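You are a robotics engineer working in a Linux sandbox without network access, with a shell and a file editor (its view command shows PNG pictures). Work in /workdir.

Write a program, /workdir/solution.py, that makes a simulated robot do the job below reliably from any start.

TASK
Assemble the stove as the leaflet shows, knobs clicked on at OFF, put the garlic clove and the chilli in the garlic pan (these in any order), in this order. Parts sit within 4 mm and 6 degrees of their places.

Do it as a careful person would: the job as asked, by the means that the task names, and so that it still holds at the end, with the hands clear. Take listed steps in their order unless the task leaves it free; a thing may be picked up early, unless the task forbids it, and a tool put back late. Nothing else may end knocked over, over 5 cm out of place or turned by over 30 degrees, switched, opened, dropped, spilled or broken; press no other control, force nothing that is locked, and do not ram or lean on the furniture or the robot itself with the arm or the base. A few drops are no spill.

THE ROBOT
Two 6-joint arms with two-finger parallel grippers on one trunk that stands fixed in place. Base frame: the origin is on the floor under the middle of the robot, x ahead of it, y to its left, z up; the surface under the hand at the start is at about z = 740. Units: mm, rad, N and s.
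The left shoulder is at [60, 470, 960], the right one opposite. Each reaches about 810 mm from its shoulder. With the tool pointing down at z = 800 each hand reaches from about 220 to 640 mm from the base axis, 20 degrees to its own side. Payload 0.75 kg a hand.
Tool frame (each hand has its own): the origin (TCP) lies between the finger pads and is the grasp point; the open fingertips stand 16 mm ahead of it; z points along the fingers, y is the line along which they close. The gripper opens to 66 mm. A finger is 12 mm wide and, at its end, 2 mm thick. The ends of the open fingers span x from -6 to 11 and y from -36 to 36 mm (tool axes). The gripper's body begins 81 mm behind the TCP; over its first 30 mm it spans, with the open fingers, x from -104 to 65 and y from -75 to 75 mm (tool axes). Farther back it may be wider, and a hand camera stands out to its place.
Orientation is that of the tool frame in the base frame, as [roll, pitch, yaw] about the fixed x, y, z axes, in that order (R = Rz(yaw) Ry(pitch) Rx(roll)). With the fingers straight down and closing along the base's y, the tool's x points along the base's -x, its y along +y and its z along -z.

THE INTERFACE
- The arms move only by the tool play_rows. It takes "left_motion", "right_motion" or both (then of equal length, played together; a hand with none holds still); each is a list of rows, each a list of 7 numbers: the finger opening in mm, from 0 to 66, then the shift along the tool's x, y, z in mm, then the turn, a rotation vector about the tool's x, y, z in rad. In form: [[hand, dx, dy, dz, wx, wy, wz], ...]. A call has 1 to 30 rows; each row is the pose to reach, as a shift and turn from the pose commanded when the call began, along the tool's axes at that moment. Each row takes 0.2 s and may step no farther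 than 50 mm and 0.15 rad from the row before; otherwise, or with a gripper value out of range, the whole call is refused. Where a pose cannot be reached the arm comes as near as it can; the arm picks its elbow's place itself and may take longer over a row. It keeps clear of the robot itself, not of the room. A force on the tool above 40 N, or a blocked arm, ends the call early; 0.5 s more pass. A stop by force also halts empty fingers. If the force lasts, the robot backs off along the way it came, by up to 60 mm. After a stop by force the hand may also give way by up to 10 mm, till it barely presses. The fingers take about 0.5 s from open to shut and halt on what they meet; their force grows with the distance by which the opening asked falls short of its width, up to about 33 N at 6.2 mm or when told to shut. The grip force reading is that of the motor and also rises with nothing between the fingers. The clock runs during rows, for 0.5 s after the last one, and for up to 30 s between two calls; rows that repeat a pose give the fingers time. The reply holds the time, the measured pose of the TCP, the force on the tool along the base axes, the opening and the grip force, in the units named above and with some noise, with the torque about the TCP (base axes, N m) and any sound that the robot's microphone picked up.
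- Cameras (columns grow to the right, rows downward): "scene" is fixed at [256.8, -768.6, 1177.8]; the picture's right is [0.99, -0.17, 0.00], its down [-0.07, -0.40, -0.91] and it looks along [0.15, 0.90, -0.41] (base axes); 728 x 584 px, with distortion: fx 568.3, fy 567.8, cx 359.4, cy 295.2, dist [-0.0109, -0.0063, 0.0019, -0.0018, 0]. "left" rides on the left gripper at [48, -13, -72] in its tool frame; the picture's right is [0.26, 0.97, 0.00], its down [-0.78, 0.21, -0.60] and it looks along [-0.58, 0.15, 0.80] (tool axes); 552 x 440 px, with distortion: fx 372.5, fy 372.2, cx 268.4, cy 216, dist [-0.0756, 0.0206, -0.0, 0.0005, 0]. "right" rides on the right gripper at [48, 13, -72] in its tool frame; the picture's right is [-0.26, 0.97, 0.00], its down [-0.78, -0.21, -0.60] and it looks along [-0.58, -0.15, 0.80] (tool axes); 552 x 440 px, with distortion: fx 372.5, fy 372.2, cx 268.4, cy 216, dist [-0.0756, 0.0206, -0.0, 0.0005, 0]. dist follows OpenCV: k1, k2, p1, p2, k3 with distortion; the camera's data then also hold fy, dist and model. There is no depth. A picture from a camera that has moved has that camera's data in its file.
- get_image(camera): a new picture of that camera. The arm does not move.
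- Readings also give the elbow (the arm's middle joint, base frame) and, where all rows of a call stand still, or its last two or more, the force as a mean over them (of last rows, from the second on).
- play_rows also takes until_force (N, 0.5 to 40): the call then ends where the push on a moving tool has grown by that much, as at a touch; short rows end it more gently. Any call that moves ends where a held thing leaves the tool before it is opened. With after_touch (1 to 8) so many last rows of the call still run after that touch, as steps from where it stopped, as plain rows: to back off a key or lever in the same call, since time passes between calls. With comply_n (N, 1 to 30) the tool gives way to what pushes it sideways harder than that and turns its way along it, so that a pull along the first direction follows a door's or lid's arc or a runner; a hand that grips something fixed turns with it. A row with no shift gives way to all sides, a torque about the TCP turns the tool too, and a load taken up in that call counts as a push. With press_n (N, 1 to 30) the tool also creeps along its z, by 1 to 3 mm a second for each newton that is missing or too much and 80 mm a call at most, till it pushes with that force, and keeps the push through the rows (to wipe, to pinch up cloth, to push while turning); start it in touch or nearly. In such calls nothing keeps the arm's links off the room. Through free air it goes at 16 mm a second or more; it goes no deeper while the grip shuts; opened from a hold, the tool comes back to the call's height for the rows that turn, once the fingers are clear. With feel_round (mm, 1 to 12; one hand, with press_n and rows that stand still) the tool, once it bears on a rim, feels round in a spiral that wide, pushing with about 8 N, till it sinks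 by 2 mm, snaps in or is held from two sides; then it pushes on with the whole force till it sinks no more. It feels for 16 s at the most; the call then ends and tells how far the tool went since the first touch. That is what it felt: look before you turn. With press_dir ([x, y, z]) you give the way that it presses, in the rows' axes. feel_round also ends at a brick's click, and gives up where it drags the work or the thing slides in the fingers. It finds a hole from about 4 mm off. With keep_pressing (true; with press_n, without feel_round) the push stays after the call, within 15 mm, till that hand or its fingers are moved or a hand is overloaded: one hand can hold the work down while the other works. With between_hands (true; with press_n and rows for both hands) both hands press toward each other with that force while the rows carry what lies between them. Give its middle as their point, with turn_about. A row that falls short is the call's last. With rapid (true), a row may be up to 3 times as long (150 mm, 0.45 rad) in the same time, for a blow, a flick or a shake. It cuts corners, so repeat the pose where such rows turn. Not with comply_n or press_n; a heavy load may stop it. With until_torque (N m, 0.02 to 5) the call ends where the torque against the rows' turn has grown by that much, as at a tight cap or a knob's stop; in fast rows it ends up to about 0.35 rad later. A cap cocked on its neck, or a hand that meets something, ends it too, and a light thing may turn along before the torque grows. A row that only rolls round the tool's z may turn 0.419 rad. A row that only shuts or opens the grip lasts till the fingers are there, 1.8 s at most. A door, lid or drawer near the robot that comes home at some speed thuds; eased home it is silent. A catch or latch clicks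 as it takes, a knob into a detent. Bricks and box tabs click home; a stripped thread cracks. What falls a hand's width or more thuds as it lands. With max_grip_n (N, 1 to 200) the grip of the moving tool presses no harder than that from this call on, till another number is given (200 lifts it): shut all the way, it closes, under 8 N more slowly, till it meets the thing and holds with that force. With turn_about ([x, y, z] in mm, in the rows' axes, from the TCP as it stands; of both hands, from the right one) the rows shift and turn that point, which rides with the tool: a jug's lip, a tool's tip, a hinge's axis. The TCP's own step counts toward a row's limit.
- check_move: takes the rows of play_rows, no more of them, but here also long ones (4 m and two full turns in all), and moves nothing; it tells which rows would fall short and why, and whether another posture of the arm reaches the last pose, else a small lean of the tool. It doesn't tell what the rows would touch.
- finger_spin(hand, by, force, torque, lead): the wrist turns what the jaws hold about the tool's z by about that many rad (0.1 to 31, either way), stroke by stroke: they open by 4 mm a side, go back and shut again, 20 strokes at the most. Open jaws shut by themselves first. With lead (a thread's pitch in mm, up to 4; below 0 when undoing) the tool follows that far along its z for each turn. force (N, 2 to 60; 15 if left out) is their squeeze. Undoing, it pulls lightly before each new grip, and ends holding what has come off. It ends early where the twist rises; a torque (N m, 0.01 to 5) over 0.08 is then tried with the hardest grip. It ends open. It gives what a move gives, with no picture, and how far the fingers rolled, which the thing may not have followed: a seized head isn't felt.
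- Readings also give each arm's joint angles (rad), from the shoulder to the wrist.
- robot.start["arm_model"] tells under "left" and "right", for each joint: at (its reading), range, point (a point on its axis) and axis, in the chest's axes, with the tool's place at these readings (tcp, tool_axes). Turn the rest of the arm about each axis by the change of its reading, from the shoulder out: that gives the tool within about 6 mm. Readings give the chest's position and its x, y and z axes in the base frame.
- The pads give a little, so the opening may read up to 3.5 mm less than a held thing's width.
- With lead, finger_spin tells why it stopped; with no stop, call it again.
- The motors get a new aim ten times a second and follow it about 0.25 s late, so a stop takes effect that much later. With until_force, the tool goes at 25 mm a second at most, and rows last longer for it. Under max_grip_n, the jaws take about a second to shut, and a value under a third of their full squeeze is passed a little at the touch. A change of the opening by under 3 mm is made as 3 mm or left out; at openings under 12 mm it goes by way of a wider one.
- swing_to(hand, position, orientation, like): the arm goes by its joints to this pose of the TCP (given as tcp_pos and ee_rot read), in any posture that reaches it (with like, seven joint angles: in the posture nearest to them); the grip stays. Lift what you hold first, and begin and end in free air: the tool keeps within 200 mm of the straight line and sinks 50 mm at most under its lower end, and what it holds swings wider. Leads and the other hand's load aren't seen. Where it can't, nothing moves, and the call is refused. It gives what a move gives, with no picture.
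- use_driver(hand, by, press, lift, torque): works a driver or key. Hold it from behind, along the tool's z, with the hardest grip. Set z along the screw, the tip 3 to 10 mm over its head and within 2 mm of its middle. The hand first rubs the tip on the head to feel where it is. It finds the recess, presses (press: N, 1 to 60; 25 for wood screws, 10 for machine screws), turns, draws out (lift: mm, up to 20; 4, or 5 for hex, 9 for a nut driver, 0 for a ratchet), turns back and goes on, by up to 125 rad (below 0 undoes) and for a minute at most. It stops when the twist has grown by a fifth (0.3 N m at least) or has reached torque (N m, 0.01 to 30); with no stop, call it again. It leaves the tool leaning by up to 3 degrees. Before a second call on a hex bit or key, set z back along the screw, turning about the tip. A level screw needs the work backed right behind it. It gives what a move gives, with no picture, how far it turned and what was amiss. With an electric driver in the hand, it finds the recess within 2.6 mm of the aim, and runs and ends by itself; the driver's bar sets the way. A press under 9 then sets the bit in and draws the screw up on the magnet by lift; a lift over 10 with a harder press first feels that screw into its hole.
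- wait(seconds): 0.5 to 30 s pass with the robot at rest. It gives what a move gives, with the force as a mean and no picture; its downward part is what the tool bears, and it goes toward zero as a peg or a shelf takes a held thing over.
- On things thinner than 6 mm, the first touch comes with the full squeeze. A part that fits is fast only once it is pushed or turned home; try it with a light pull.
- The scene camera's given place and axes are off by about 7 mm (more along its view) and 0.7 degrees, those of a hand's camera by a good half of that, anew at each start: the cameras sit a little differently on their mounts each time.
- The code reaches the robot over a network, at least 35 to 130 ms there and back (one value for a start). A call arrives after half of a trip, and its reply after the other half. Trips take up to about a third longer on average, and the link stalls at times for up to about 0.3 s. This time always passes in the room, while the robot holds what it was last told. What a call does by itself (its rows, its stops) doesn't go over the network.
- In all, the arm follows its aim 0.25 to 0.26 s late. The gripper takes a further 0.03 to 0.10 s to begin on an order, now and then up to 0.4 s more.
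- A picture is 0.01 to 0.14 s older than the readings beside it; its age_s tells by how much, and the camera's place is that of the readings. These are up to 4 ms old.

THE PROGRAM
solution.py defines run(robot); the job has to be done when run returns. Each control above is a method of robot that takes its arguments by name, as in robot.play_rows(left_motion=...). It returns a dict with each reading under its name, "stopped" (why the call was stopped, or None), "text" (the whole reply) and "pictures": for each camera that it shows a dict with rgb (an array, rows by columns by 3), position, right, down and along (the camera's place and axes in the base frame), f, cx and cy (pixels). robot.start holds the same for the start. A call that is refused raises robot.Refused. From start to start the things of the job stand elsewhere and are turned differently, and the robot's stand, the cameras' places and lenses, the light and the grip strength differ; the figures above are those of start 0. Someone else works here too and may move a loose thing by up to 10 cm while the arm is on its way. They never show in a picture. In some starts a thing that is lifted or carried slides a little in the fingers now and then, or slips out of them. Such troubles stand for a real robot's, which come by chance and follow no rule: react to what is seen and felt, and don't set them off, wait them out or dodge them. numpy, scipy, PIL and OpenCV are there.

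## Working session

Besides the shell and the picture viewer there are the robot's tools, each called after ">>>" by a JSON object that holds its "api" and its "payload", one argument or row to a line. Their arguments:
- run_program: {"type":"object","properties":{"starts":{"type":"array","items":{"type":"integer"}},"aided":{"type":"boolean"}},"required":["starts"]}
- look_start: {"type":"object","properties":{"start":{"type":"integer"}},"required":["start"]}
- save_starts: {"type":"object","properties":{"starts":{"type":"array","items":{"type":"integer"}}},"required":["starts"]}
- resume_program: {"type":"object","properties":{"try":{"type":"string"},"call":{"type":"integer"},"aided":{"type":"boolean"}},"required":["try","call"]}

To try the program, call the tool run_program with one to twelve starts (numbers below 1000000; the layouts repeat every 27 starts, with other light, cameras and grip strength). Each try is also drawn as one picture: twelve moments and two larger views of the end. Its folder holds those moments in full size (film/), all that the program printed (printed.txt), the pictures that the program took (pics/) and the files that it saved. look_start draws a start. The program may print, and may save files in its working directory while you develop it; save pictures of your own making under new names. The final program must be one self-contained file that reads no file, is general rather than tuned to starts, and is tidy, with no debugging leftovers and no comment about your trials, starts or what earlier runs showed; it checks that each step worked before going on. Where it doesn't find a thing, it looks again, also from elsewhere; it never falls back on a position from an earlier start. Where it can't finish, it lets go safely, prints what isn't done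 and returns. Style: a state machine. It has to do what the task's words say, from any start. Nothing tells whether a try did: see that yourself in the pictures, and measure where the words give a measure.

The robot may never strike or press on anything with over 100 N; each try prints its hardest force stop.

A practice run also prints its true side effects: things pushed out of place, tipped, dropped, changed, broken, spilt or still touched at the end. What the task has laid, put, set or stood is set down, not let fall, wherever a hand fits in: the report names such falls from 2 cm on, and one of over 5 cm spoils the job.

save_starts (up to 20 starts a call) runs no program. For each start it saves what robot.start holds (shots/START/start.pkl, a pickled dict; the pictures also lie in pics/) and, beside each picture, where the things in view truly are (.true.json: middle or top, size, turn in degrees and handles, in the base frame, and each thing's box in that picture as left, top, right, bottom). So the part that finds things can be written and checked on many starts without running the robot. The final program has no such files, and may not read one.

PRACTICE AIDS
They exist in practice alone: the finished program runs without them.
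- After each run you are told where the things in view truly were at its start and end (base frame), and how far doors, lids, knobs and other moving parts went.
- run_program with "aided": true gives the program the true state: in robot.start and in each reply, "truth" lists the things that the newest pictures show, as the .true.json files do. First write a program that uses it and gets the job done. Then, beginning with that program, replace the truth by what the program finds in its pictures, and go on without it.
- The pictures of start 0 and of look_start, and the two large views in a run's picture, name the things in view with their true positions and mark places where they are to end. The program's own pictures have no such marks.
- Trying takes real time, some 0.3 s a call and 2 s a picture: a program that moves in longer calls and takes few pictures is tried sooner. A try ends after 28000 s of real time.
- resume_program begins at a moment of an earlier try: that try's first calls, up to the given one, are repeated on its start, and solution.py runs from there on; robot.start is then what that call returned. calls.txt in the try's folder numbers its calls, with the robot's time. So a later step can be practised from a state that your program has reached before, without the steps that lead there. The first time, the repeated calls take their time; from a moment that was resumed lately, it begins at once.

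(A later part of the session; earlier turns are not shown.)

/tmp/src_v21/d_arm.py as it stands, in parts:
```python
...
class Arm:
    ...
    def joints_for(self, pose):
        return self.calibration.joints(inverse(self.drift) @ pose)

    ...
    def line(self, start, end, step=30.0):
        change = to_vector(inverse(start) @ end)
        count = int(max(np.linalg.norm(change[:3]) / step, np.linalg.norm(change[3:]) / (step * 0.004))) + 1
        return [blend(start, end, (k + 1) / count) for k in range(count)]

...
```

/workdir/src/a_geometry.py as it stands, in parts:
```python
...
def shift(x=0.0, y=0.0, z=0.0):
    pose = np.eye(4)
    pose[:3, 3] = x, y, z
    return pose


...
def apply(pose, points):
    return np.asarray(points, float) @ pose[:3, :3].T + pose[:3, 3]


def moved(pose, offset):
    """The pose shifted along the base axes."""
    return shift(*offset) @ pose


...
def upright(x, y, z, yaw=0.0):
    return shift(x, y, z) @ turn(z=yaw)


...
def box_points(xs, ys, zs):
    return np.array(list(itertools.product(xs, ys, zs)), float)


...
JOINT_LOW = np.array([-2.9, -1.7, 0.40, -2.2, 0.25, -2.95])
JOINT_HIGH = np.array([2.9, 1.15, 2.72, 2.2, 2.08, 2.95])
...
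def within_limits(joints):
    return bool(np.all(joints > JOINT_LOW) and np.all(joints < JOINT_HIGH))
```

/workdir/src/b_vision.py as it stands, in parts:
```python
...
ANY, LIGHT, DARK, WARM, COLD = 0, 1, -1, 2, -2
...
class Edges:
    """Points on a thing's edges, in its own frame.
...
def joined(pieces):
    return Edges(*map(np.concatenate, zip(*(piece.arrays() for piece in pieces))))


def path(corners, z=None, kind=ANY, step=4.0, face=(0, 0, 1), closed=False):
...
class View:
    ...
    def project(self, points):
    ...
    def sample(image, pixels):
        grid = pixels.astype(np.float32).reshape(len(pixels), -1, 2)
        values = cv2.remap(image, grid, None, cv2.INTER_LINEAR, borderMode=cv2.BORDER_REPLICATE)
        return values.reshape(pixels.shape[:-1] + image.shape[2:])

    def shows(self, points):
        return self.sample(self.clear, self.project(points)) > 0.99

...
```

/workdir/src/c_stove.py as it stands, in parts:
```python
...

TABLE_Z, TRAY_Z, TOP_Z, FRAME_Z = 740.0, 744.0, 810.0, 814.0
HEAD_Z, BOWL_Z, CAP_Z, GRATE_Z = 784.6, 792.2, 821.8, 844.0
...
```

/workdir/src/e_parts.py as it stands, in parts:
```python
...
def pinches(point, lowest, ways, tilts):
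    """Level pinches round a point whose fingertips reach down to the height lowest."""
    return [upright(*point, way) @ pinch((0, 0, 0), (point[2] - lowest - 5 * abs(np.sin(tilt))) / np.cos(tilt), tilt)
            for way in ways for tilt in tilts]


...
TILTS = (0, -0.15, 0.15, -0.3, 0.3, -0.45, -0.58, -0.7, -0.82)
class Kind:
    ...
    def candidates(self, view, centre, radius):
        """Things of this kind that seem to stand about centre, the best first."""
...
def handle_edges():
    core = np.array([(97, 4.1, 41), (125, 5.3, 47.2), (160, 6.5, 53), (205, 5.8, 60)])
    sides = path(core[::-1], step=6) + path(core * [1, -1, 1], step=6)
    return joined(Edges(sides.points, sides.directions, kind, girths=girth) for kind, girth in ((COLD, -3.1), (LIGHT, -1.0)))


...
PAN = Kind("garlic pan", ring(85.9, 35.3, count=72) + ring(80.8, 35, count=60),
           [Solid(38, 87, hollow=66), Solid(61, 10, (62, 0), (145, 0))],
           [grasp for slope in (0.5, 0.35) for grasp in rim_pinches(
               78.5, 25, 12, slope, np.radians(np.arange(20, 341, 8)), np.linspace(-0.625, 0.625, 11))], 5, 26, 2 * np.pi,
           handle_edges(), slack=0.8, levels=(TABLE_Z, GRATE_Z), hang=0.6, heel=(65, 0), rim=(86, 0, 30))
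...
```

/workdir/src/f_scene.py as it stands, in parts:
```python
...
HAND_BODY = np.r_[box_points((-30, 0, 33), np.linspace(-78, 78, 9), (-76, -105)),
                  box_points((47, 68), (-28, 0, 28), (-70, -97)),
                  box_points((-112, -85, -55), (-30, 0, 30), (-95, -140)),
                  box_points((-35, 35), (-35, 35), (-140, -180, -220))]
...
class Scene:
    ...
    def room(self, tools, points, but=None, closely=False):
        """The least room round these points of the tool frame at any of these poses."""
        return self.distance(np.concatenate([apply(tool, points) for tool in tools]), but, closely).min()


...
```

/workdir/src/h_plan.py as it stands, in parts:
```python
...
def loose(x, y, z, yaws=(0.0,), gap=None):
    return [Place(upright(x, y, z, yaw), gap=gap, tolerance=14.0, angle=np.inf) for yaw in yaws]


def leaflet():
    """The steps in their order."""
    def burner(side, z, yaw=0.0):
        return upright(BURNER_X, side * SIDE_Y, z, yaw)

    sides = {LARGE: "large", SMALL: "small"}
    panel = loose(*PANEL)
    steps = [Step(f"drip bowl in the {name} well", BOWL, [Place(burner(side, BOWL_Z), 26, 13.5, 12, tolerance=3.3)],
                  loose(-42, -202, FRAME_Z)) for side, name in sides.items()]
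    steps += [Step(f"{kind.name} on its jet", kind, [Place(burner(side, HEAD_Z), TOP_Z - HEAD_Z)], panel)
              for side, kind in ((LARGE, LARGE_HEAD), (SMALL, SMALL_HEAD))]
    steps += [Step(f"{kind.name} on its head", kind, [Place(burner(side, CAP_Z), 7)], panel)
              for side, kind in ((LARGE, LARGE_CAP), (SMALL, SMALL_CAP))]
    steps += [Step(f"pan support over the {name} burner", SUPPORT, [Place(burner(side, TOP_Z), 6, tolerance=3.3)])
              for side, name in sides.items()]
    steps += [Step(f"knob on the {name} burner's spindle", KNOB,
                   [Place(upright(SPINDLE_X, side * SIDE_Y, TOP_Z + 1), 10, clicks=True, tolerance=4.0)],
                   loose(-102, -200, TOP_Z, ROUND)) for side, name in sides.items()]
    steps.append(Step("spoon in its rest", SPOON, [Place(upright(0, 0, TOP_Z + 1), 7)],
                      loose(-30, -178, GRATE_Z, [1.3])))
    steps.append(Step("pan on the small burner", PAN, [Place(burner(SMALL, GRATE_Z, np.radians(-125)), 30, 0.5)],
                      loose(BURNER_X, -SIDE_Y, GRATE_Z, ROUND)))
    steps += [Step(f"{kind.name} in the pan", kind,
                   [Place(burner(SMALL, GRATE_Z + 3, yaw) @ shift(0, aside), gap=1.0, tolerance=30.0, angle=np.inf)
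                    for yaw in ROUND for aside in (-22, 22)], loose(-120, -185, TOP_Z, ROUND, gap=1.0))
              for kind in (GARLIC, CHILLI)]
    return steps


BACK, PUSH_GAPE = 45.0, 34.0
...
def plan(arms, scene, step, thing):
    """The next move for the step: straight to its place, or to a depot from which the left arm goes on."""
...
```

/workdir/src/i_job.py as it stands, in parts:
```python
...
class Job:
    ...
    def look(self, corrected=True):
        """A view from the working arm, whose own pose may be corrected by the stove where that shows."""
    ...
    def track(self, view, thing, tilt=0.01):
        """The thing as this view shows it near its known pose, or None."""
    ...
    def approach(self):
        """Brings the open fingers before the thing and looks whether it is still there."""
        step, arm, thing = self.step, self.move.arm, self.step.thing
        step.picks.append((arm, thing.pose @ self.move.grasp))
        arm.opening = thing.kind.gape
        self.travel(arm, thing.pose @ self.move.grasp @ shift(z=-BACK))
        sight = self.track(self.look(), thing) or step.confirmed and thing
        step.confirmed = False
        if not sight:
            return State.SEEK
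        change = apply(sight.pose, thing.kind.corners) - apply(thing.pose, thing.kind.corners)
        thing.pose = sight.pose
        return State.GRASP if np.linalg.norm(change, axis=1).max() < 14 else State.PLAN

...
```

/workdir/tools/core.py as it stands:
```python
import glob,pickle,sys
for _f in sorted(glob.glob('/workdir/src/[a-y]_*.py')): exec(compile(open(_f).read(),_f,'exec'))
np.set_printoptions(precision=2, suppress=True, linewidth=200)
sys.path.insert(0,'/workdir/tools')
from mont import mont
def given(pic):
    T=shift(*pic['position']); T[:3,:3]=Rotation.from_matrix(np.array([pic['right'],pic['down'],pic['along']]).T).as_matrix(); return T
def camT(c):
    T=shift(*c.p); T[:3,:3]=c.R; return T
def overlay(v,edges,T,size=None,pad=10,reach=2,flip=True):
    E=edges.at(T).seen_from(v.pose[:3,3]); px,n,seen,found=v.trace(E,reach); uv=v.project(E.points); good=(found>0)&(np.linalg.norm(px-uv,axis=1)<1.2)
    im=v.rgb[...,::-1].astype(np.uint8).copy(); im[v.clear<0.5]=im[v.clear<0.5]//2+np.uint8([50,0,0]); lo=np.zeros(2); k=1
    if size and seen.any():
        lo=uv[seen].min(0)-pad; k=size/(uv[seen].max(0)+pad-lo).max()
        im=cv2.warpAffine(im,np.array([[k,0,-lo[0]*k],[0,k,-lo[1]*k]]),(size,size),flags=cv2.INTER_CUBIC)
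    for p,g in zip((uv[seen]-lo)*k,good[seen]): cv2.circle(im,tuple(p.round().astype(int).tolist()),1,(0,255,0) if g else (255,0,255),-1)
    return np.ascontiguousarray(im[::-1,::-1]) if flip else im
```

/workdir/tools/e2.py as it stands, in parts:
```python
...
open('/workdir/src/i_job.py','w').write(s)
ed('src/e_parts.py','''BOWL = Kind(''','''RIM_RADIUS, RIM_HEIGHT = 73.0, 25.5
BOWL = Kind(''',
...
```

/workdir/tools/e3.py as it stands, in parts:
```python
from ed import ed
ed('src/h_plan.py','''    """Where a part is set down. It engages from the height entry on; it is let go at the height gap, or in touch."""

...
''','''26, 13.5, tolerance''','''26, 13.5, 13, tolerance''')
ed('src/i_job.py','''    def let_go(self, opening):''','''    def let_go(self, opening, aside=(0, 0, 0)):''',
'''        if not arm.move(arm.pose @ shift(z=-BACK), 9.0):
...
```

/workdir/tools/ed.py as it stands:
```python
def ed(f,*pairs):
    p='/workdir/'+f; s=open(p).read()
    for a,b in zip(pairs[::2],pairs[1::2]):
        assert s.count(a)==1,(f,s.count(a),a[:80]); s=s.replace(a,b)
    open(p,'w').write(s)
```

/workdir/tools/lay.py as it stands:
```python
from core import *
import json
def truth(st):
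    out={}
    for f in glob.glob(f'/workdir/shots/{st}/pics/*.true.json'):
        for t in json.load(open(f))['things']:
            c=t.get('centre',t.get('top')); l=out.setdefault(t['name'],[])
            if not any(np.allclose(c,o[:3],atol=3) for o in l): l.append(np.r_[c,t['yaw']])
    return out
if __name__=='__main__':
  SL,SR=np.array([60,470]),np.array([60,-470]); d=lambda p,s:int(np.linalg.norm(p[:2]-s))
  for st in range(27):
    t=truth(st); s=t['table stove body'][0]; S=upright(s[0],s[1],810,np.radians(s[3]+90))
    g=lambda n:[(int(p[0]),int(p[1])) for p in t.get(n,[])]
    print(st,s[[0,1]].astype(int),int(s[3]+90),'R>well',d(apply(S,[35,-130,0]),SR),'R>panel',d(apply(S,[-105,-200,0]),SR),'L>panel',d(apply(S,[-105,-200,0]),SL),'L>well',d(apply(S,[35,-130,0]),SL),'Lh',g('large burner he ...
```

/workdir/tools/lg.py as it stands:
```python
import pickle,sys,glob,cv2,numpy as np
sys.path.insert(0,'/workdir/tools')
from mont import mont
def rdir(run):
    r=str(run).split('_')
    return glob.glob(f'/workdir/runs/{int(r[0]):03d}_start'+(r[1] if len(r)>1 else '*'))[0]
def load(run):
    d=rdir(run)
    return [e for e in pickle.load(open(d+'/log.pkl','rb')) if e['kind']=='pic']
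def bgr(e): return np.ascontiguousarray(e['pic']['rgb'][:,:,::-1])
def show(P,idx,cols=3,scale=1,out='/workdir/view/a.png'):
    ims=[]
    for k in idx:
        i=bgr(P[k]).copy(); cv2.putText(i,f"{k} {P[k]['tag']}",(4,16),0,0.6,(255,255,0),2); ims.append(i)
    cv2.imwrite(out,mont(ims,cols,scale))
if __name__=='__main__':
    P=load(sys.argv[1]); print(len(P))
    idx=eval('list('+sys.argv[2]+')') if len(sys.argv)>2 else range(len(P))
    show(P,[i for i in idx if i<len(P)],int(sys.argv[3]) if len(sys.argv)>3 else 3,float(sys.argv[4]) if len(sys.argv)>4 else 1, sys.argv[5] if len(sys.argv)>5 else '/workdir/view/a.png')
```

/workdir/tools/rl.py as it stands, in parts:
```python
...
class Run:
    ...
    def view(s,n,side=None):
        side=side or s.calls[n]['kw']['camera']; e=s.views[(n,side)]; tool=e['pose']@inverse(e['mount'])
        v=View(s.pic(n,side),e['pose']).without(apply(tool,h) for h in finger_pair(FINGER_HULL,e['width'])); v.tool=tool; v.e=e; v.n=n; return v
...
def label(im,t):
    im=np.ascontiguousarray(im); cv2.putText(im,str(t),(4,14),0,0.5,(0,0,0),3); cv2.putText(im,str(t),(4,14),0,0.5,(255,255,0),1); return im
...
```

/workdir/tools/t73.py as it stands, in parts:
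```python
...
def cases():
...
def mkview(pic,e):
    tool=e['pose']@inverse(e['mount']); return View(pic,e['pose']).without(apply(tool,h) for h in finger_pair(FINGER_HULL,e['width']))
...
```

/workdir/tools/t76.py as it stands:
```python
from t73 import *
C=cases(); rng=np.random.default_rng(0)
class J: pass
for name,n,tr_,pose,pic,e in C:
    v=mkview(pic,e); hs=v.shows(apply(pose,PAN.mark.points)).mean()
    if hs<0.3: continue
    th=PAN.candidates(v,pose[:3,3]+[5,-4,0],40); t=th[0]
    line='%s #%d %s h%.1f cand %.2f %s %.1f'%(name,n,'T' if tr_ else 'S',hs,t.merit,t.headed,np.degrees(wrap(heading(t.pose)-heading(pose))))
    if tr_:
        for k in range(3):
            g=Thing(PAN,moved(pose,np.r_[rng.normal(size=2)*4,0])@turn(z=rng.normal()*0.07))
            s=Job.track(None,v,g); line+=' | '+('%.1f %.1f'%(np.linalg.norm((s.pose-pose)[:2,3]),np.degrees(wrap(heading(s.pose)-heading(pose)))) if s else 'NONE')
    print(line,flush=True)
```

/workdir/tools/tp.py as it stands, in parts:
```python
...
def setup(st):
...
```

View /workdir/view/m.png

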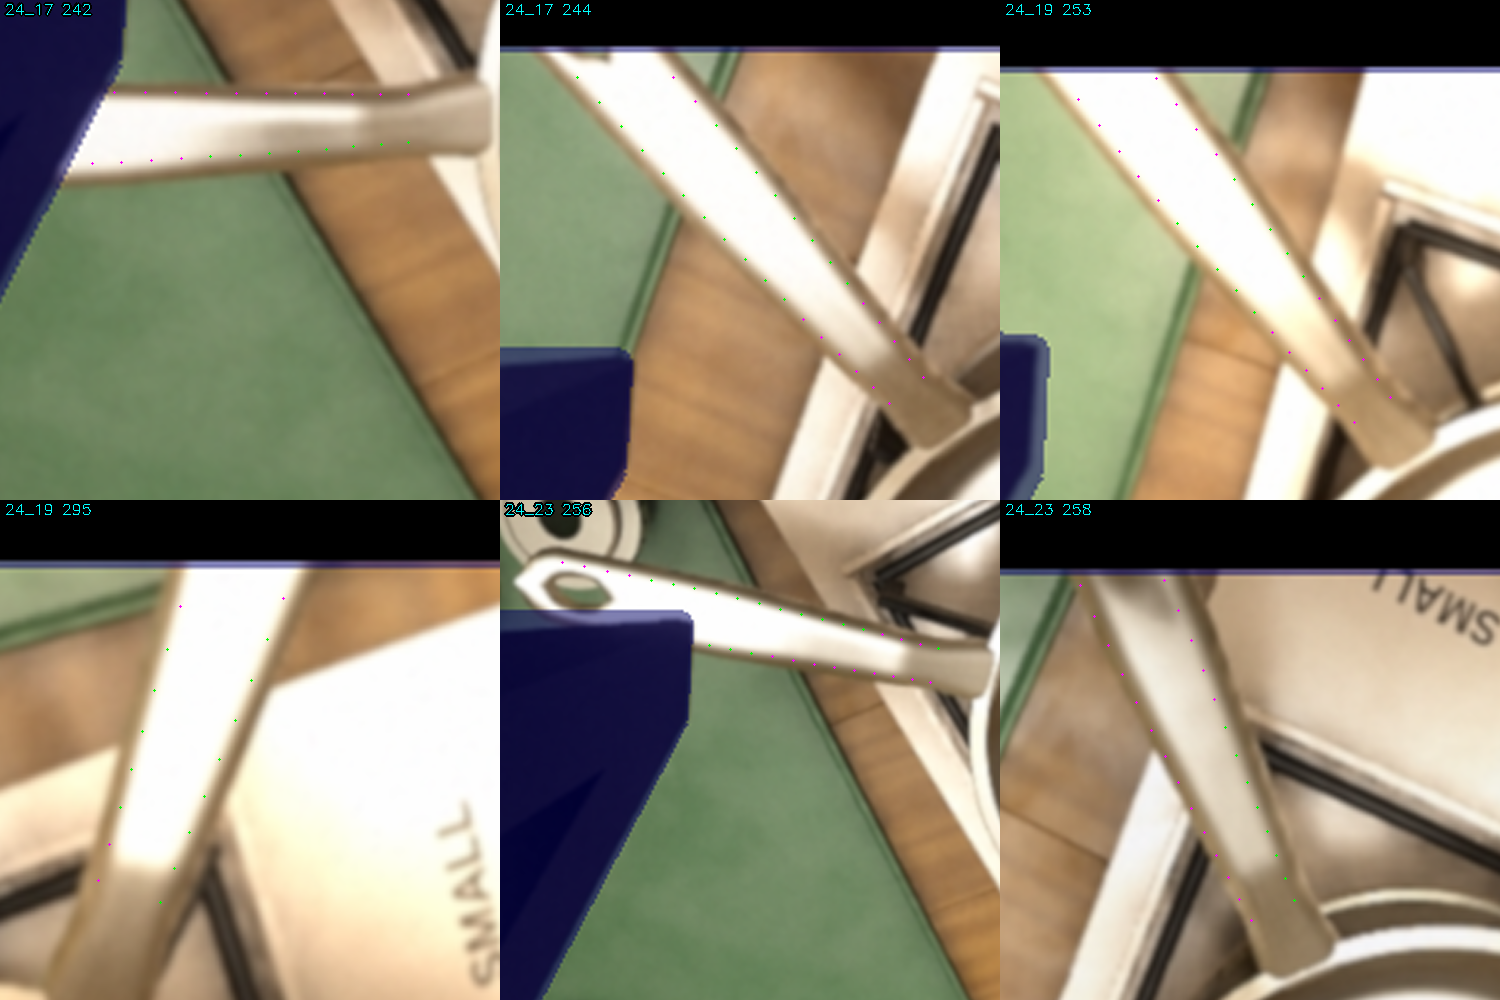

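```bash
cd /workdir/tools; cat > t78.py <<'E'
from t73 import *
C=cases(); xs=np.arange(105,210,10); rows=[]
for name,n,tr_,pose,pic,e in C:
    v=mkview(pic,e); hs=v.shows(apply(pose,PAN.mark.points)).mean()
    if hs<0.3 or not tr_: continue
    t=PAN.candidates(v,pose[:3,3],30)[0]
    ys=np.arange(-16,16.01,0.25); X,Y=np.meshgrid(xs,ys,indexing='ij'); Z=np.interp(X,[97,125,160,205],[41,47.2,53,60])+2
    P3=apply(t.pose,np.stack([X,Y,Z],-1).reshape(-1,3)); px=v.project(P3).reshape(len(xs),len(ys),2)
    L=v.sample(v.light,px).mean(2); ok=v.sample(v.clear,px).min(1)>0.99; d=np.gradient(L,axis=1)
    a=ys[np.argmax(d*(ys<-1)*(ys>-12),1)]; b=ys[np.argmin(d*(ys>1)*(ys<12),1)]
    hw=np.where(ok,(b-a)/2,np.nan); mid=np.where(ok,(a+b)/2,np.nan); rows.append(hw)
    print(name,n,hw.round(1),'mid',mid.round(1))
print(xs); print(np.nanmedian(rows,0))
E
OMP_NUM_THREADS=1 python t78.py
```

```text
18_7 522 [nan nan nan nan nan nan nan nan nan nan nan] mid [nan nan nan nan nan nan nan nan nan nan nan]
23_12 975 [ 3.  10.4  8.6 11.5 11.6  6.9  6.6  5.5  nan  nan  nan] mid [ 1.8 -0.6 -7.4  0.2 -0.1 -4.9  5.1  2.5  nan  nan  nan]
23_12 999 [ 4. nan nan nan nan nan nan nan nan nan nan] mid [-0.2  nan  nan  nan  nan  nan  nan  nan  nan  nan  nan]
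24_17 242 [4.6 4.8 5.2 5.9 6.6 nan nan nan nan nan nan] mid [0.6 0.5 0.5 0.1 0.6 nan nan nan nan nan nan]
24_17 244 [7.5 4.5 5.4 6.  7.  7.5 7.8 7.8 nan nan nan] mid [ 2.5 -0.5 -0.6 -0.8 -0.8 -0.8 -0.8 -0.8  nan  nan  nan]
24_17 246 [5.  6.1 6.1 6.9 7.4 7.6 7.8 7.8 7.5 8.  6.5] mid [-0.5 -0.6 -0.9 -0.9 -0.9 -0.9 -0.8 -1.  -0.8 -0.2 -1. ]
24_19 251 [4.4 5.  5.5 5.9 6.6 nan nan nan nan nan nan] mid [0.4 0.5 0.5 0.4 0.6 nan nan nan nan nan nan]
24_19 253 [5.4 4.6 5.4 6.1 7.1 7.8 8.4 nan nan nan nan] mid [ 0.9 -0.4 -0.4 -0.6 -0.6 -0.5 -0.4  nan  nan  nan  nan]
24_19 255 [5.8 6.1 6.5 6.9 7.2 7.9 7.9 7.5 7.6 8.1 6.4] mid [-0.2 -0.4 -0.5 -0.6 -0.8 -0.6 -0.6 -0.5 -0.4 -0.1 -0.4]
24_19 257 [6.8 5.6 6.2 7.  7.5 nan nan nan nan nan nan] mid [-1.8  0.1  0.5  0.2  0.2  nan  nan  nan  nan  nan  nan]
24_19 279 [4.4 4.6 5.4 5.8 6.8 nan nan nan nan nan nan] mid [0.6 0.4 0.6 0.8 1.  nan nan nan nan nan nan]
24_19 281 [6.1 4.8 5.5 6.4 7.  8.  8.4 nan nan nan nan] mid [ 1.4 -0.2 -0.5 -0.6 -0.5 -0.5 -0.4  nan  nan  nan  nan]
24_19 283 [5.5 6.  6.2 6.8 7.5 7.6 7.6 7.6 7.5 8.  6.5] mid [-0.2 -0.2 -0.5 -0.8 -0.5 -0.9 -0.6 -0.6 -0.5  0.  -1. ]
24_19 289 [4.2 4.9 5.2 6.  6.8 nan nan nan nan nan nan] mid [-0.2 -0.4 -0.5 -1.  -0.8  nan  nan  nan  nan  nan  nan]
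24_19 291 [6.1 4.5 5.5 6.2 7.1 7.9 8.2 nan nan nan nan] mid [ 1.4 -0.5 -0.5 -0.5 -0.4 -0.4 -0.5  nan  nan  nan  nan]
24_19 293 [5.4 5.9 6.4 7.  7.2 7.6 7.6 7.9 7.6 8.  6.5] mid [-0.4 -0.4 -0.6 -0.8 -0.8 -0.9 -0.9 -0.6 -0.4 -0.2 -0.8]
24_19 295 [4.8 5.8 6.5 7.1 nan nan nan nan nan nan nan] mid [-0.2  0.   0.2  0.1  nan  nan  nan  nan  nan  nan  nan]
24_23 256 [4.6 4.6 5.1 5.6 6.5 7.1 7.2 nan nan nan nan] mid [-0.6 -0.9 -1.1 -0.9 -1.  -0.9 -1.   nan  nan  nan  nan]
24_23 258 [8.4 4.5 5.1 5.4 5.9 6.4 6.6 nan nan nan nan] mid [-1.6 -1.8 -1.6 -1.6 -1.9 -1.9 -2.4  nan  nan  nan  nan]
24_23 260 [7.8 5.6 6.  6.5 6.9 7.2 7.1 6.9 6.6 7.5 6. ] mid [ 3.  -0.4 -0.5 -0.5 -0.6 -1.  -0.9 -1.1 -1.4 -0.5 -1.2]
24_23 263 [4.6 5.6 6.4 6.9 7.5 8.  8.1 7.9 nan nan nan] mid [0.9 0.6 0.9 0.6 0.5 0.5 0.4 0.4 nan nan nan]
[105 115 125 135 145 155 165 175 185 195 205]
[5.19 5.   5.5  6.38 7.06 7.62 7.75 7.69 7.5  8.   6.5 ]
```

```bash
cd /workdir/tools; python - <<'E'
from ed import ed
ed('src/e_parts.py',
'''    core = np.array([(97, 4.1, 41), (125, 5.3, 47.2), (160, 6.5, 53), (205, 5.8, 60)])
    sides = path(core[::-1], step=6) + path(core * [1, -1, 1], step=6)
    return joined(Edges(sides.points, sides.directions, kind, girths=girth) for kind, girth in ((COLD, -3.1), (LIGHT, -1.0)))
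''','''    """The handle's outline as it shows against wood, and that of its bright top."""
    core, top = (path(side[::-1], kind=LIGHT, step=6) + path(np.multiply(side, [1, -1, 1]), kind=LIGHT, step=6)
                 for side in ([(97, 4.1, 41), (125, 5.3, 47.2), (160, 6.5, 53), (205, 5.8, 60)],
                              [(112, 4.9, 46.3), (160, 7.6, 55), (198, 7.6, 61)]))
    return Edges(core.points, core.directions, COLD, girths=-3.1) + top
''')
E
OMP_NUM_THREADS=1 timeout 550 python t76.py | awk '$3=="T" || $7=="False" || $8>2.5 || $8<-2.5'
```

```text
18_7 #522 T h0.5 cand 0.96 True -0.3 | 1.9 2.6 | 1.9 0.4 | 1.9 -0.3
24_17 #242 T h0.6 cand 0.95 True -1.0 | 1.7 -0.9 | 1.8 -1.0 | 1.8 -1.0
24_17 #244 T h0.9 cand 0.96 True -0.6 | 1.9 -0.5 | 1.7 -0.5 | 2.0 -0.6
24_17 #246 T h1.0 cand 0.92 True -0.4 | 1.1 -0.4 | 1.1 -0.5 | 1.0 -0.3
24_19 #251 T h0.6 cand 0.95 True -1.4 | 1.9 -1.4 | 1.9 -1.4 | 1.9 -1.4
24_19 #253 T h0.9 cand 0.98 True -0.8 | 2.0 -0.8 | 2.0 -0.8 | 1.9 -0.8
24_19 #255 T h1.0 cand 0.91 True -1.2 | 1.1 -0.8 | 1.2 -1.1 | 1.1 -1.1
24_19 #257 T h0.5 cand 0.92 True -0.1 | 1.6 -0.1 | 1.6 -0.1 | 1.7 0.0
24_19 #279 T h0.5 cand 0.95 False -1.4 | NONE | NONE | NONE
24_19 #281 T h0.8 cand 0.95 True -0.8 | 1.9 -0.8 | 1.8 -0.5 | 1.9 -0.8
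24_19 #283 T h1.0 cand 0.93 True -0.8 | 1.3 -0.9 | 1.2 -0.8 | 1.2 -0.8
24_19 #289 T h0.5 cand 0.89 True -1.3 | 1.7 -1.3 | 1.7 -1.3 | 1.7 -1.3
24_19 #291 T h0.9 cand 0.95 True -0.8 | 2.0 -0.8 | 1.8 -0.8 | 2.0 -0.8
24_19 #293 T h1.0 cand 0.93 True -0.9 | 1.4 -0.9 | 1.3 -0.8 | 1.5 -1.1
24_19 #295 T h0.5 cand 0.92 True -0.0 | 1.4 -0.0 | 1.5 0.0 | 1.4 -0.0
24_23 #256 T h0.8 cand 0.92 True -0.7 | 1.7 -0.7 | 1.7 -0.7 | 1.7 -0.7
24_23 #258 T h0.7 cand 0.96 False -102.4 | NONE | NONE | 1.9 -1.1
24_23 #260 T h1.0 cand 0.92 True -0.6 | 1.2 -0.6 | 1.2 -0.6 | 1.2 -0.6
24_23 #263 T h0.8 cand 0.87 True -0.2 | 1.2 -0.2 | 1.2 -0.2 | 1.2 -0.2
```

```bash
cd /workdir/tools; cat > t79.py <<'E'
from rl import *
r=Run('24_23'); ims=[]
ns=[n for (n,s) in sorted(r.views) if n>0 and n<45]
for n in ns:
    v=r.view(n); c=np.array([-20,-185,814.])
    if v.shows(box_points((-70,0),(-235,-160),(814,))).mean()<1: continue
    px=v.plan(c,815,75,0.3); im=v.sample(v.rgb,px)[::-1,::-1,::-1].astype(np.uint8).copy()
    for x in range(-90,51,10):
        k=int(250-(x+20)/0.3); cv2.line(im,(0,k),(8,k),(0,0,255)); cv2.putText(im,str(x),(10,k+4),0,0.35,(255,0,0))
    for y in range(-250,-119,10):
        k=int(250-(y+185)/0.3); cv2.line(im,(k,492),(k,500),(0,0,255)); cv2.putText(im,str(-y),(k-10,488),0,0.35,(255,0,0))
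    ims.append(label(im,'%d %s'%(n,v.pose[:3,3].round())))
print(len(ims)); ims=ims[:6]
while len(ims)%3: ims.append(np.zeros_like(ims[0]))
cv2.imwrite('/workdir/view/m.png',np.vstack([np.hstack(ims[i:i+3]) for i in range(0,len(ims),3)]))
E
OMP_NUM_THREADS=1 python t79.py
```

```text
7
```

View /workdir/view/m.png

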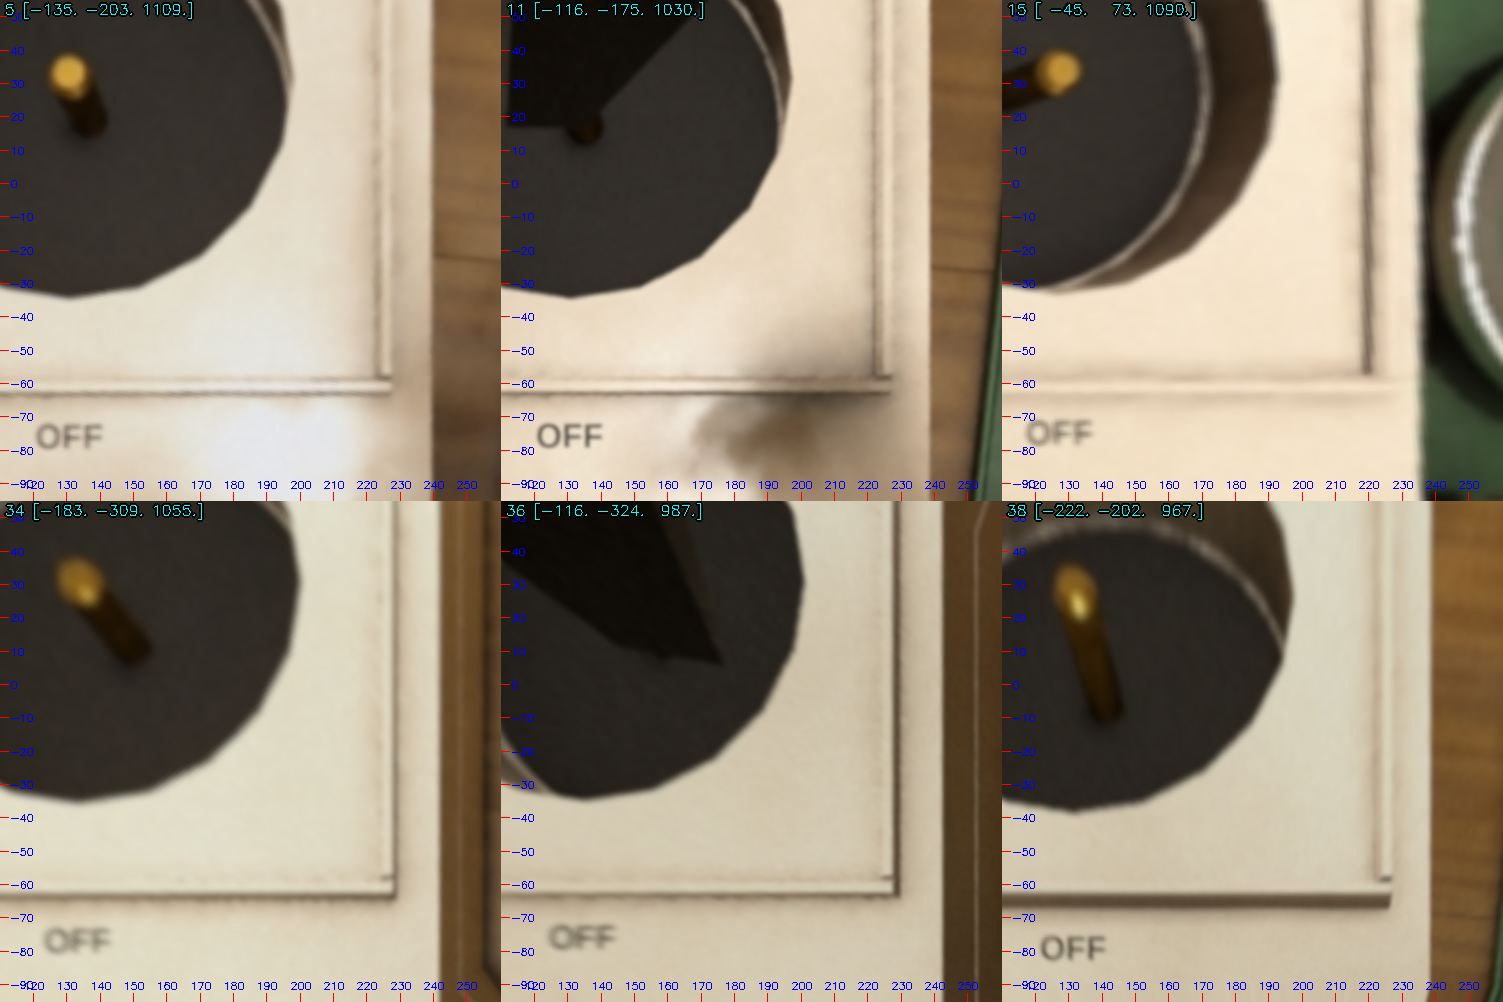

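```bash
cd /workdir/tools; python - <<'E'
from ed import ed
ed('src/h_plan.py','loose(-42, -202, FRAME_Z)','loose(-32, -197, FRAME_Z)')
ed('src/c_stove.py','740.0, 744.0, 810.0, 814.0','740.0, 744.0, 810.0, 815.0')
ed('src/i_job.py','''        sight = self.track(self.look(), thing) or step.confirmed and thing
''','''        view = self.look()
        sight = self.track(view, thing) or step.confirmed and thing
''')
ed('src/i_job.py','''        view = self.look()
        sight = self.track(view, thing) or step.confirmed and thing
''','''        sight = self.track(self.look(), thing) or step.confirmed and thing
''')
E
cat tp.py; OMP_NUM_THREADS=1 timeout 550 python tp.py "range(27)" "[0,1]"
```

```text
from rl import *
from lay import truth
import time
KN={k.name:k for k in (BOWL,LARGE_HEAD,SMALL_HEAD,LARGE_CAP,SMALL_CAP,KNOB,SPOON,GARLIC,CHILLI,SUPPORT)}; KN['pan']=PAN
def setup(st):
    t=truth(st); b=t['table stove body'][0]; S=upright(b[0],b[1],0,np.radians(b[3]+90)); scene=Scene(); scene.to_base=S
    arms=[Arm(Fake(st),s) for s in ('left','right')]
    for a in arms: a.calibration.origin=inverse(S); a.calibration.adopt(a.calibration.errors)
    for k,l in t.items():
        if k in KN:
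            K=KN[k]
            for p in l: scene.things.append(Thing(K,inverse(S)@upright(p[0],p[1],752 if K is SPOON else 740.5 if K is PAN else 744,np.radians(p[3]+(90 if K in (KNOB,SPOON) else 0)))))
    return arms,scene
if __name__=='__main__':
  for st in eval(sys.argv[1]):
    arms,scene=setup(st); out=[]; t0=time.time()
    for step in [leaflet()[k] for k in (eval(sys.argv[2]) if len(sys.argv)>2 else range(14))]:
        c=[t for t in scene.things if t.kind is step.kind and (t.step is None or t.kind in (GARLIC,CHILLI))]
        if not c: out.append('-'); continue
        step.thing=t=min(c,key=lambda t:getattr(plan(arms,scene,step,t),'cost',99)) if len(c)>1 else c[0]; t.step=step; s=''
        for i in range(3):
            m=plan(arms,scene,step,t)
            if not m: s+='XXX'; t.pose=step.places[0].pose; break
            s+='%s%.1f/%d'%(m.arm.side[0].upper(),m.cost,np.degrees(lean(t.pose@m.grasp@DOWN))); t.pose=m.goal
            if m.place in step.places: break
        out.append(s)
    print(st,'%.0fs'%(time.time()-t0),' '.join(out),flush=True)
0 4s R3.6/44L2.4/44 R3.4/46
1 4s R3.5/44L2.5/44 R3.1/46
2 4s R3.6/44L2.5/44 R3.2/46
3 4s R3.7/44L2.4/44 R3.3/46
4 4s R3.5/44L2.4/44 R3.4/46
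5 4s R3.6/44L2.4/44 R3.5/46
6 4s R3.6/44L2.4/44 R3.3/46
7 4s R3.6/44L2.4/44 R3.4/46
8 4s R3.5/44L2.4/44 R3.3/46
9 5s R3.5/44L2.4/44 R3.5/46
10 4s R3.8/44L2.4/44 R3.5/46
11 4s R3.5/44L2.4/44 R3.3/46
12 4s R3.6/44L2.5/44 R3.2/46
13 5s R3.5/44L2.5/44 R3.2/46
14 4s R3.6/44L2.4/44 R3.3/46
15 4s R3.5/44L2.4/44 R3.4/46
16 4s R3.6/44L2.5/44 R3.3/46
17 4s R3.6/44L2.4/44 R3.5/46
18 4s R3.5/44L2.5/44 R3.1/46
19 4s R3.6/44L2.4/44 R3.4/46
20 4s R3.6/44L2.5/44 R3.2/46
21 4s R3.5/44L2.5/44 R3.1/46
22 4s R3.5/44L2.4/44 R3.4/46
23 5s R3.7/44L2.4/44 R4.1/46L2.7/44
24 4s R3.6/44L2.4/44 R3.3/46
25 4s R3.5/44L2.5/44 R3.2/46
26 4s R3.6/44L2.4/44 R3.4/46
```

```bash
cd /workdir/tools; cat > t80.py <<'E'
from tp import *
def assembled(st,upto=12):
    arms,scene=setup(st); steps=leaflet(); 
    for s in steps[:upto]:
        t=next(t for t in scene.things if t.kind is s.kind and t.step is None); t.step=s; s.thing=t; s.done=True; t.pose=s.places[0].pose.copy()
    return arms,scene,steps
if __name__=='__main__':
  st=int(sys.argv[1]); k=int(sys.argv[2]); arms,scene,steps=assembled(st,k); step=steps[k]
  t=next(t for t in scene.things if t.kind is step.kind and t.step is None); print(t.pose[:3,3]); t.step=step; step.thing=t
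  for y in (-265,-280,-300,-330,-360):
    line='%5d '%y
    for x in (-140,-90,-50,0,50,100):
        for yaw in (0,0.8,1.57,2.4):
            t.pose=upright(x,y,744,yaw); t0=time.time(); m=plan(arms,scene,step,t); line+=(m.arm.side[0] if m.place in step.places else m.arm.side[0].upper()) if m else '.'
        line+=' '
    print(line,flush=True)
E
(OMP_NUM_THREADS=1 timeout 560 python t80.py 11 13 > /tmp/a.txt &  OMP_NUM_THREADS=1 timeout 560 python t80.py 11 3 > /tmp/b.txt; wait); cat /tmp/a.txt /tmp/b.txt
```

```text
[ 170.14 -465.1   744.  ]
 -265 .... .... .... .... ..R. .R.. 
 -280 .... .... .... .... ..R. .RR. 
 -300 ..R. .... .... ..RR .RR. .RR. 
[ 249.17 -465.72  744.  ]
 -265 llll llll llll llll RlRR RRRR 
 -280 llll llll llll llll RRRR RRRR 
 -300 llll llll llll llll RRRR RRRR 
 -330 llll llll llll llll RRRR RRRR 
 -360 llll llll llll RRRR RRRR RRRR 
```

```bash
cd /workdir/tools; cat > t81.py <<'E'
from t80 import *
st=11; arms,scene,steps=assembled(st,13); step=steps[13]
t=next(t for t in scene.things if t.kind is step.kind and t.step is None); t.step=step; step.thing=t
print([a.shoulder for a in arms])
def why(arm,pose,tool):
    tools = [tool, tool @ shift(z=-BACK)]
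    postures = np.array([arm.joints_for(each) for each in (tool, tools[-1], moved(tool, (0, 0, 60)))])
    if not all(within_limits(j) for j in postures) or np.ptp(postures[:,5])>2: return ' J%d '%np.argmax(((postures<JOINT_LOW)|(postures>JOINT_HIGH)).any(0))
    return '%4.0f'%scene.room(tools,HAND_BODY,t)
for p in ((-140,-300),(-50,-330),(0,-280)):
  for arm in arms:
    print(p,arm.side)
    for yaw in np.arange(0,6.28,0.5236):
        pose=upright(*p,744,yaw); print('   %3.0f'%np.degrees(yaw),' '.join(why(arm,pose,pose@g) for g in pinches((-4,0,9),2.5,[0],sorted(TILTS))))
E
OMP_NUM_THREADS=1 python t81.py
```

```text
[array([-372.35,  188.53,  960.  ]), array([-355.94, -751.33,  960.  ])]
(-140, -300) left
     0  -60  -42  -29  -19   -8   -1   -7   -8   -7
    30  J1   -42  -26  -18   -8   -4   -9   -8   -9
    60  J1   J1   J1   J1    -3    5   -0   -4   -8
    90  J1   J1   J1   J1   J1    -7   -8   -4  -10
   120  J1   J1   J1   J1   J1   J5   J5   J5   J5 
   150  J1   J1   J1   J1   J1    -9  -11  -23  -33
   180  J1   J1   J1   J1    -9   -8  -12  -26  -37
   210  -28  -17  -16  -12   -9   -5  -12  -24  -34
   240  -33  -32  -25  -12   -5   -2   -1    3   -4
   270  -28  -28  -25  -12   -8   -4   -9   -3  J1 
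   300  J3   J3   J4   -11   -2   -7   -6  -10  J1 
   330  -53  -42  -25  -16  -10    2   -6   -7  J1 
(-140, -300) right
     0  -60  -42  -29  -19   -8   -1   -7   -8   -7
    30  -55  -42  -26  -18   -8   -4   -9   -8   -9
    60  J3   J3   J4   J4    -3    5   -0   -4   -8
    90   16   17   15    3   -2   -7   -8   -4  -10
   120   10    5    2   -8   -8   -8    1   -9   -0
   150   -3   -9   -9   -9   -1   -9  -11  -23  -33
   180  J1   J1    -6   -8   -9   -8  -12  -26  -37
   210  J1   J1   J1   J1    -9   -5  -12  -24  -34
   240  J1   J1   J1   J1   J5   J5   J5   J5   J5 
   270  J1   J1   J1   J1    -8   -4   -9   -3   -8
   300  J1   J1   -19  -11   -2   -7   -6  -10   -3
   330  -53  -42  -25  -16  -10    2   -6   -7   -3
(-50, -330) left
     0   -2   -5    0   -8   -8  J1   J1   J1   J1 
    30  J1   J1   J1   J1   J1   J1   J1   J1   J1 
    60  J1   J1   J1   J1   J1   J1   J1   J1   -10
    90  J1   J1   J1   J1   J1   J1   J1    -8   -9
   120  J1   J1   J1   J1   J1   J1   J1   J5   J5 
   150  J1   J1   J1   J1   J1   J1   J1    -9   -8
   180  J1   J1   J1   J1   J1   J1   J1   J1    -9
   210  J1   J1   J1   J1   J1   J1   J1   J1   J1 
   240  -31  -16  -13   -9  -10  J1   J1   J1   J1 
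   270  -31  -16  -13   -9   -9   -9  J1   J1   J1 
   300  J3   J4   -13  -10   -8   -8  J1   J1   J1 
   330  -19  -10  -10   -4  -10   -2  J1   J1   J1 
(-50, -330) right
     0   -2   -5    0   -8   -8   -6   -9   -9  -10
    30    5    6    2    0   -5   -7   -6   -9   -8
    60  J3   J3   J4     1   -1   -5   -6   -8  -10
    90   18    5   -2   -6   -7   -9   -8   -8   -9
   120   18   21    4   -7   -9   -8   -7   -7   -8
   150   18   17   -1    0   -4   -4   -1   -9   -8
   180  J1   J1   J1    -6   -4   -7  -10   -9   -9
   210  J1   J1   J1   J1    -7  -10   -3  -10   -2
   240  J1   J1   J1   J1   J1   J5   J5   J5   J5 
   270  J1   J1   J1   J1    -9   -9   -5   -7   -8
   300  J1   J1   J1   -10   -8   -8  -10   -9   -4
   330  -19  -10  -10   -4  -10   -2   -7   -2   -4
(0, -280) left
     0  -19  -10   -8  -14  -10  -10  J1   J1   J1 
    30  J1   J1   J1   J1   J1   J1   J1   J1   J1 
    60  J1   J1   J1   J1   J1   J1   J1   -10  -16
    90  J1   J1   J1   J1   J1   J1   J1   -10  -16
   120  J1   J1   J1   J1   J1   J1   J1   J5   -16
   150  J1   J1   J1   J1   J1   J1   J1   -13  -15
   180  J1   J1   J1   J1   J1   J1   J1   -13  -11
   210  J1   J1   J1   J1   J1   J1   J1   J1   J1 
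   240  -39  -37  -25  -15  -15  -12  J1   J1   J1 
   270  -49  -37  -25  -15  -10  -10  J1   J1   J1 
   300  J3   J4   -25  -15  -15  -12  J1   J1   J1 
   330  -38  -37  -25  -14  -15  -12  J1   J1   J1 
(0, -280) right
     0  -19  -10   -8  -14  -10  -10  -10  J1   J1 
    30   -8   -9   -9  -10   -9  -10   -8  J1   J1 
    60  J3   J4    -7   -9  -10   -9   -9  J1   J1 
    90   16    6    2   -8  -10   -7  -10  J1   J1 
   120   18   21    4   -7   -9   -9   -9  J1   J1 
   150  J1   J1   J1   J1   J1   J1    -8  -13  -15
   180  J1   J1   J1   J1   J1   J1   J1   -13  -11
   210  J1   J1   J1   J1   J1   J1   J1    -9   -8
   240  J1   J1   J1   J1   J1   J1   J1   J5   J5 
   270  J1   J1   J1   J1   J1   J1   J1    -9   -6
   300  J1   J1   J1   J1   J1   J1   J1    -9   -4
   330  J1   J1   J1   J1   -15  -12   -8  J1   J1 
```

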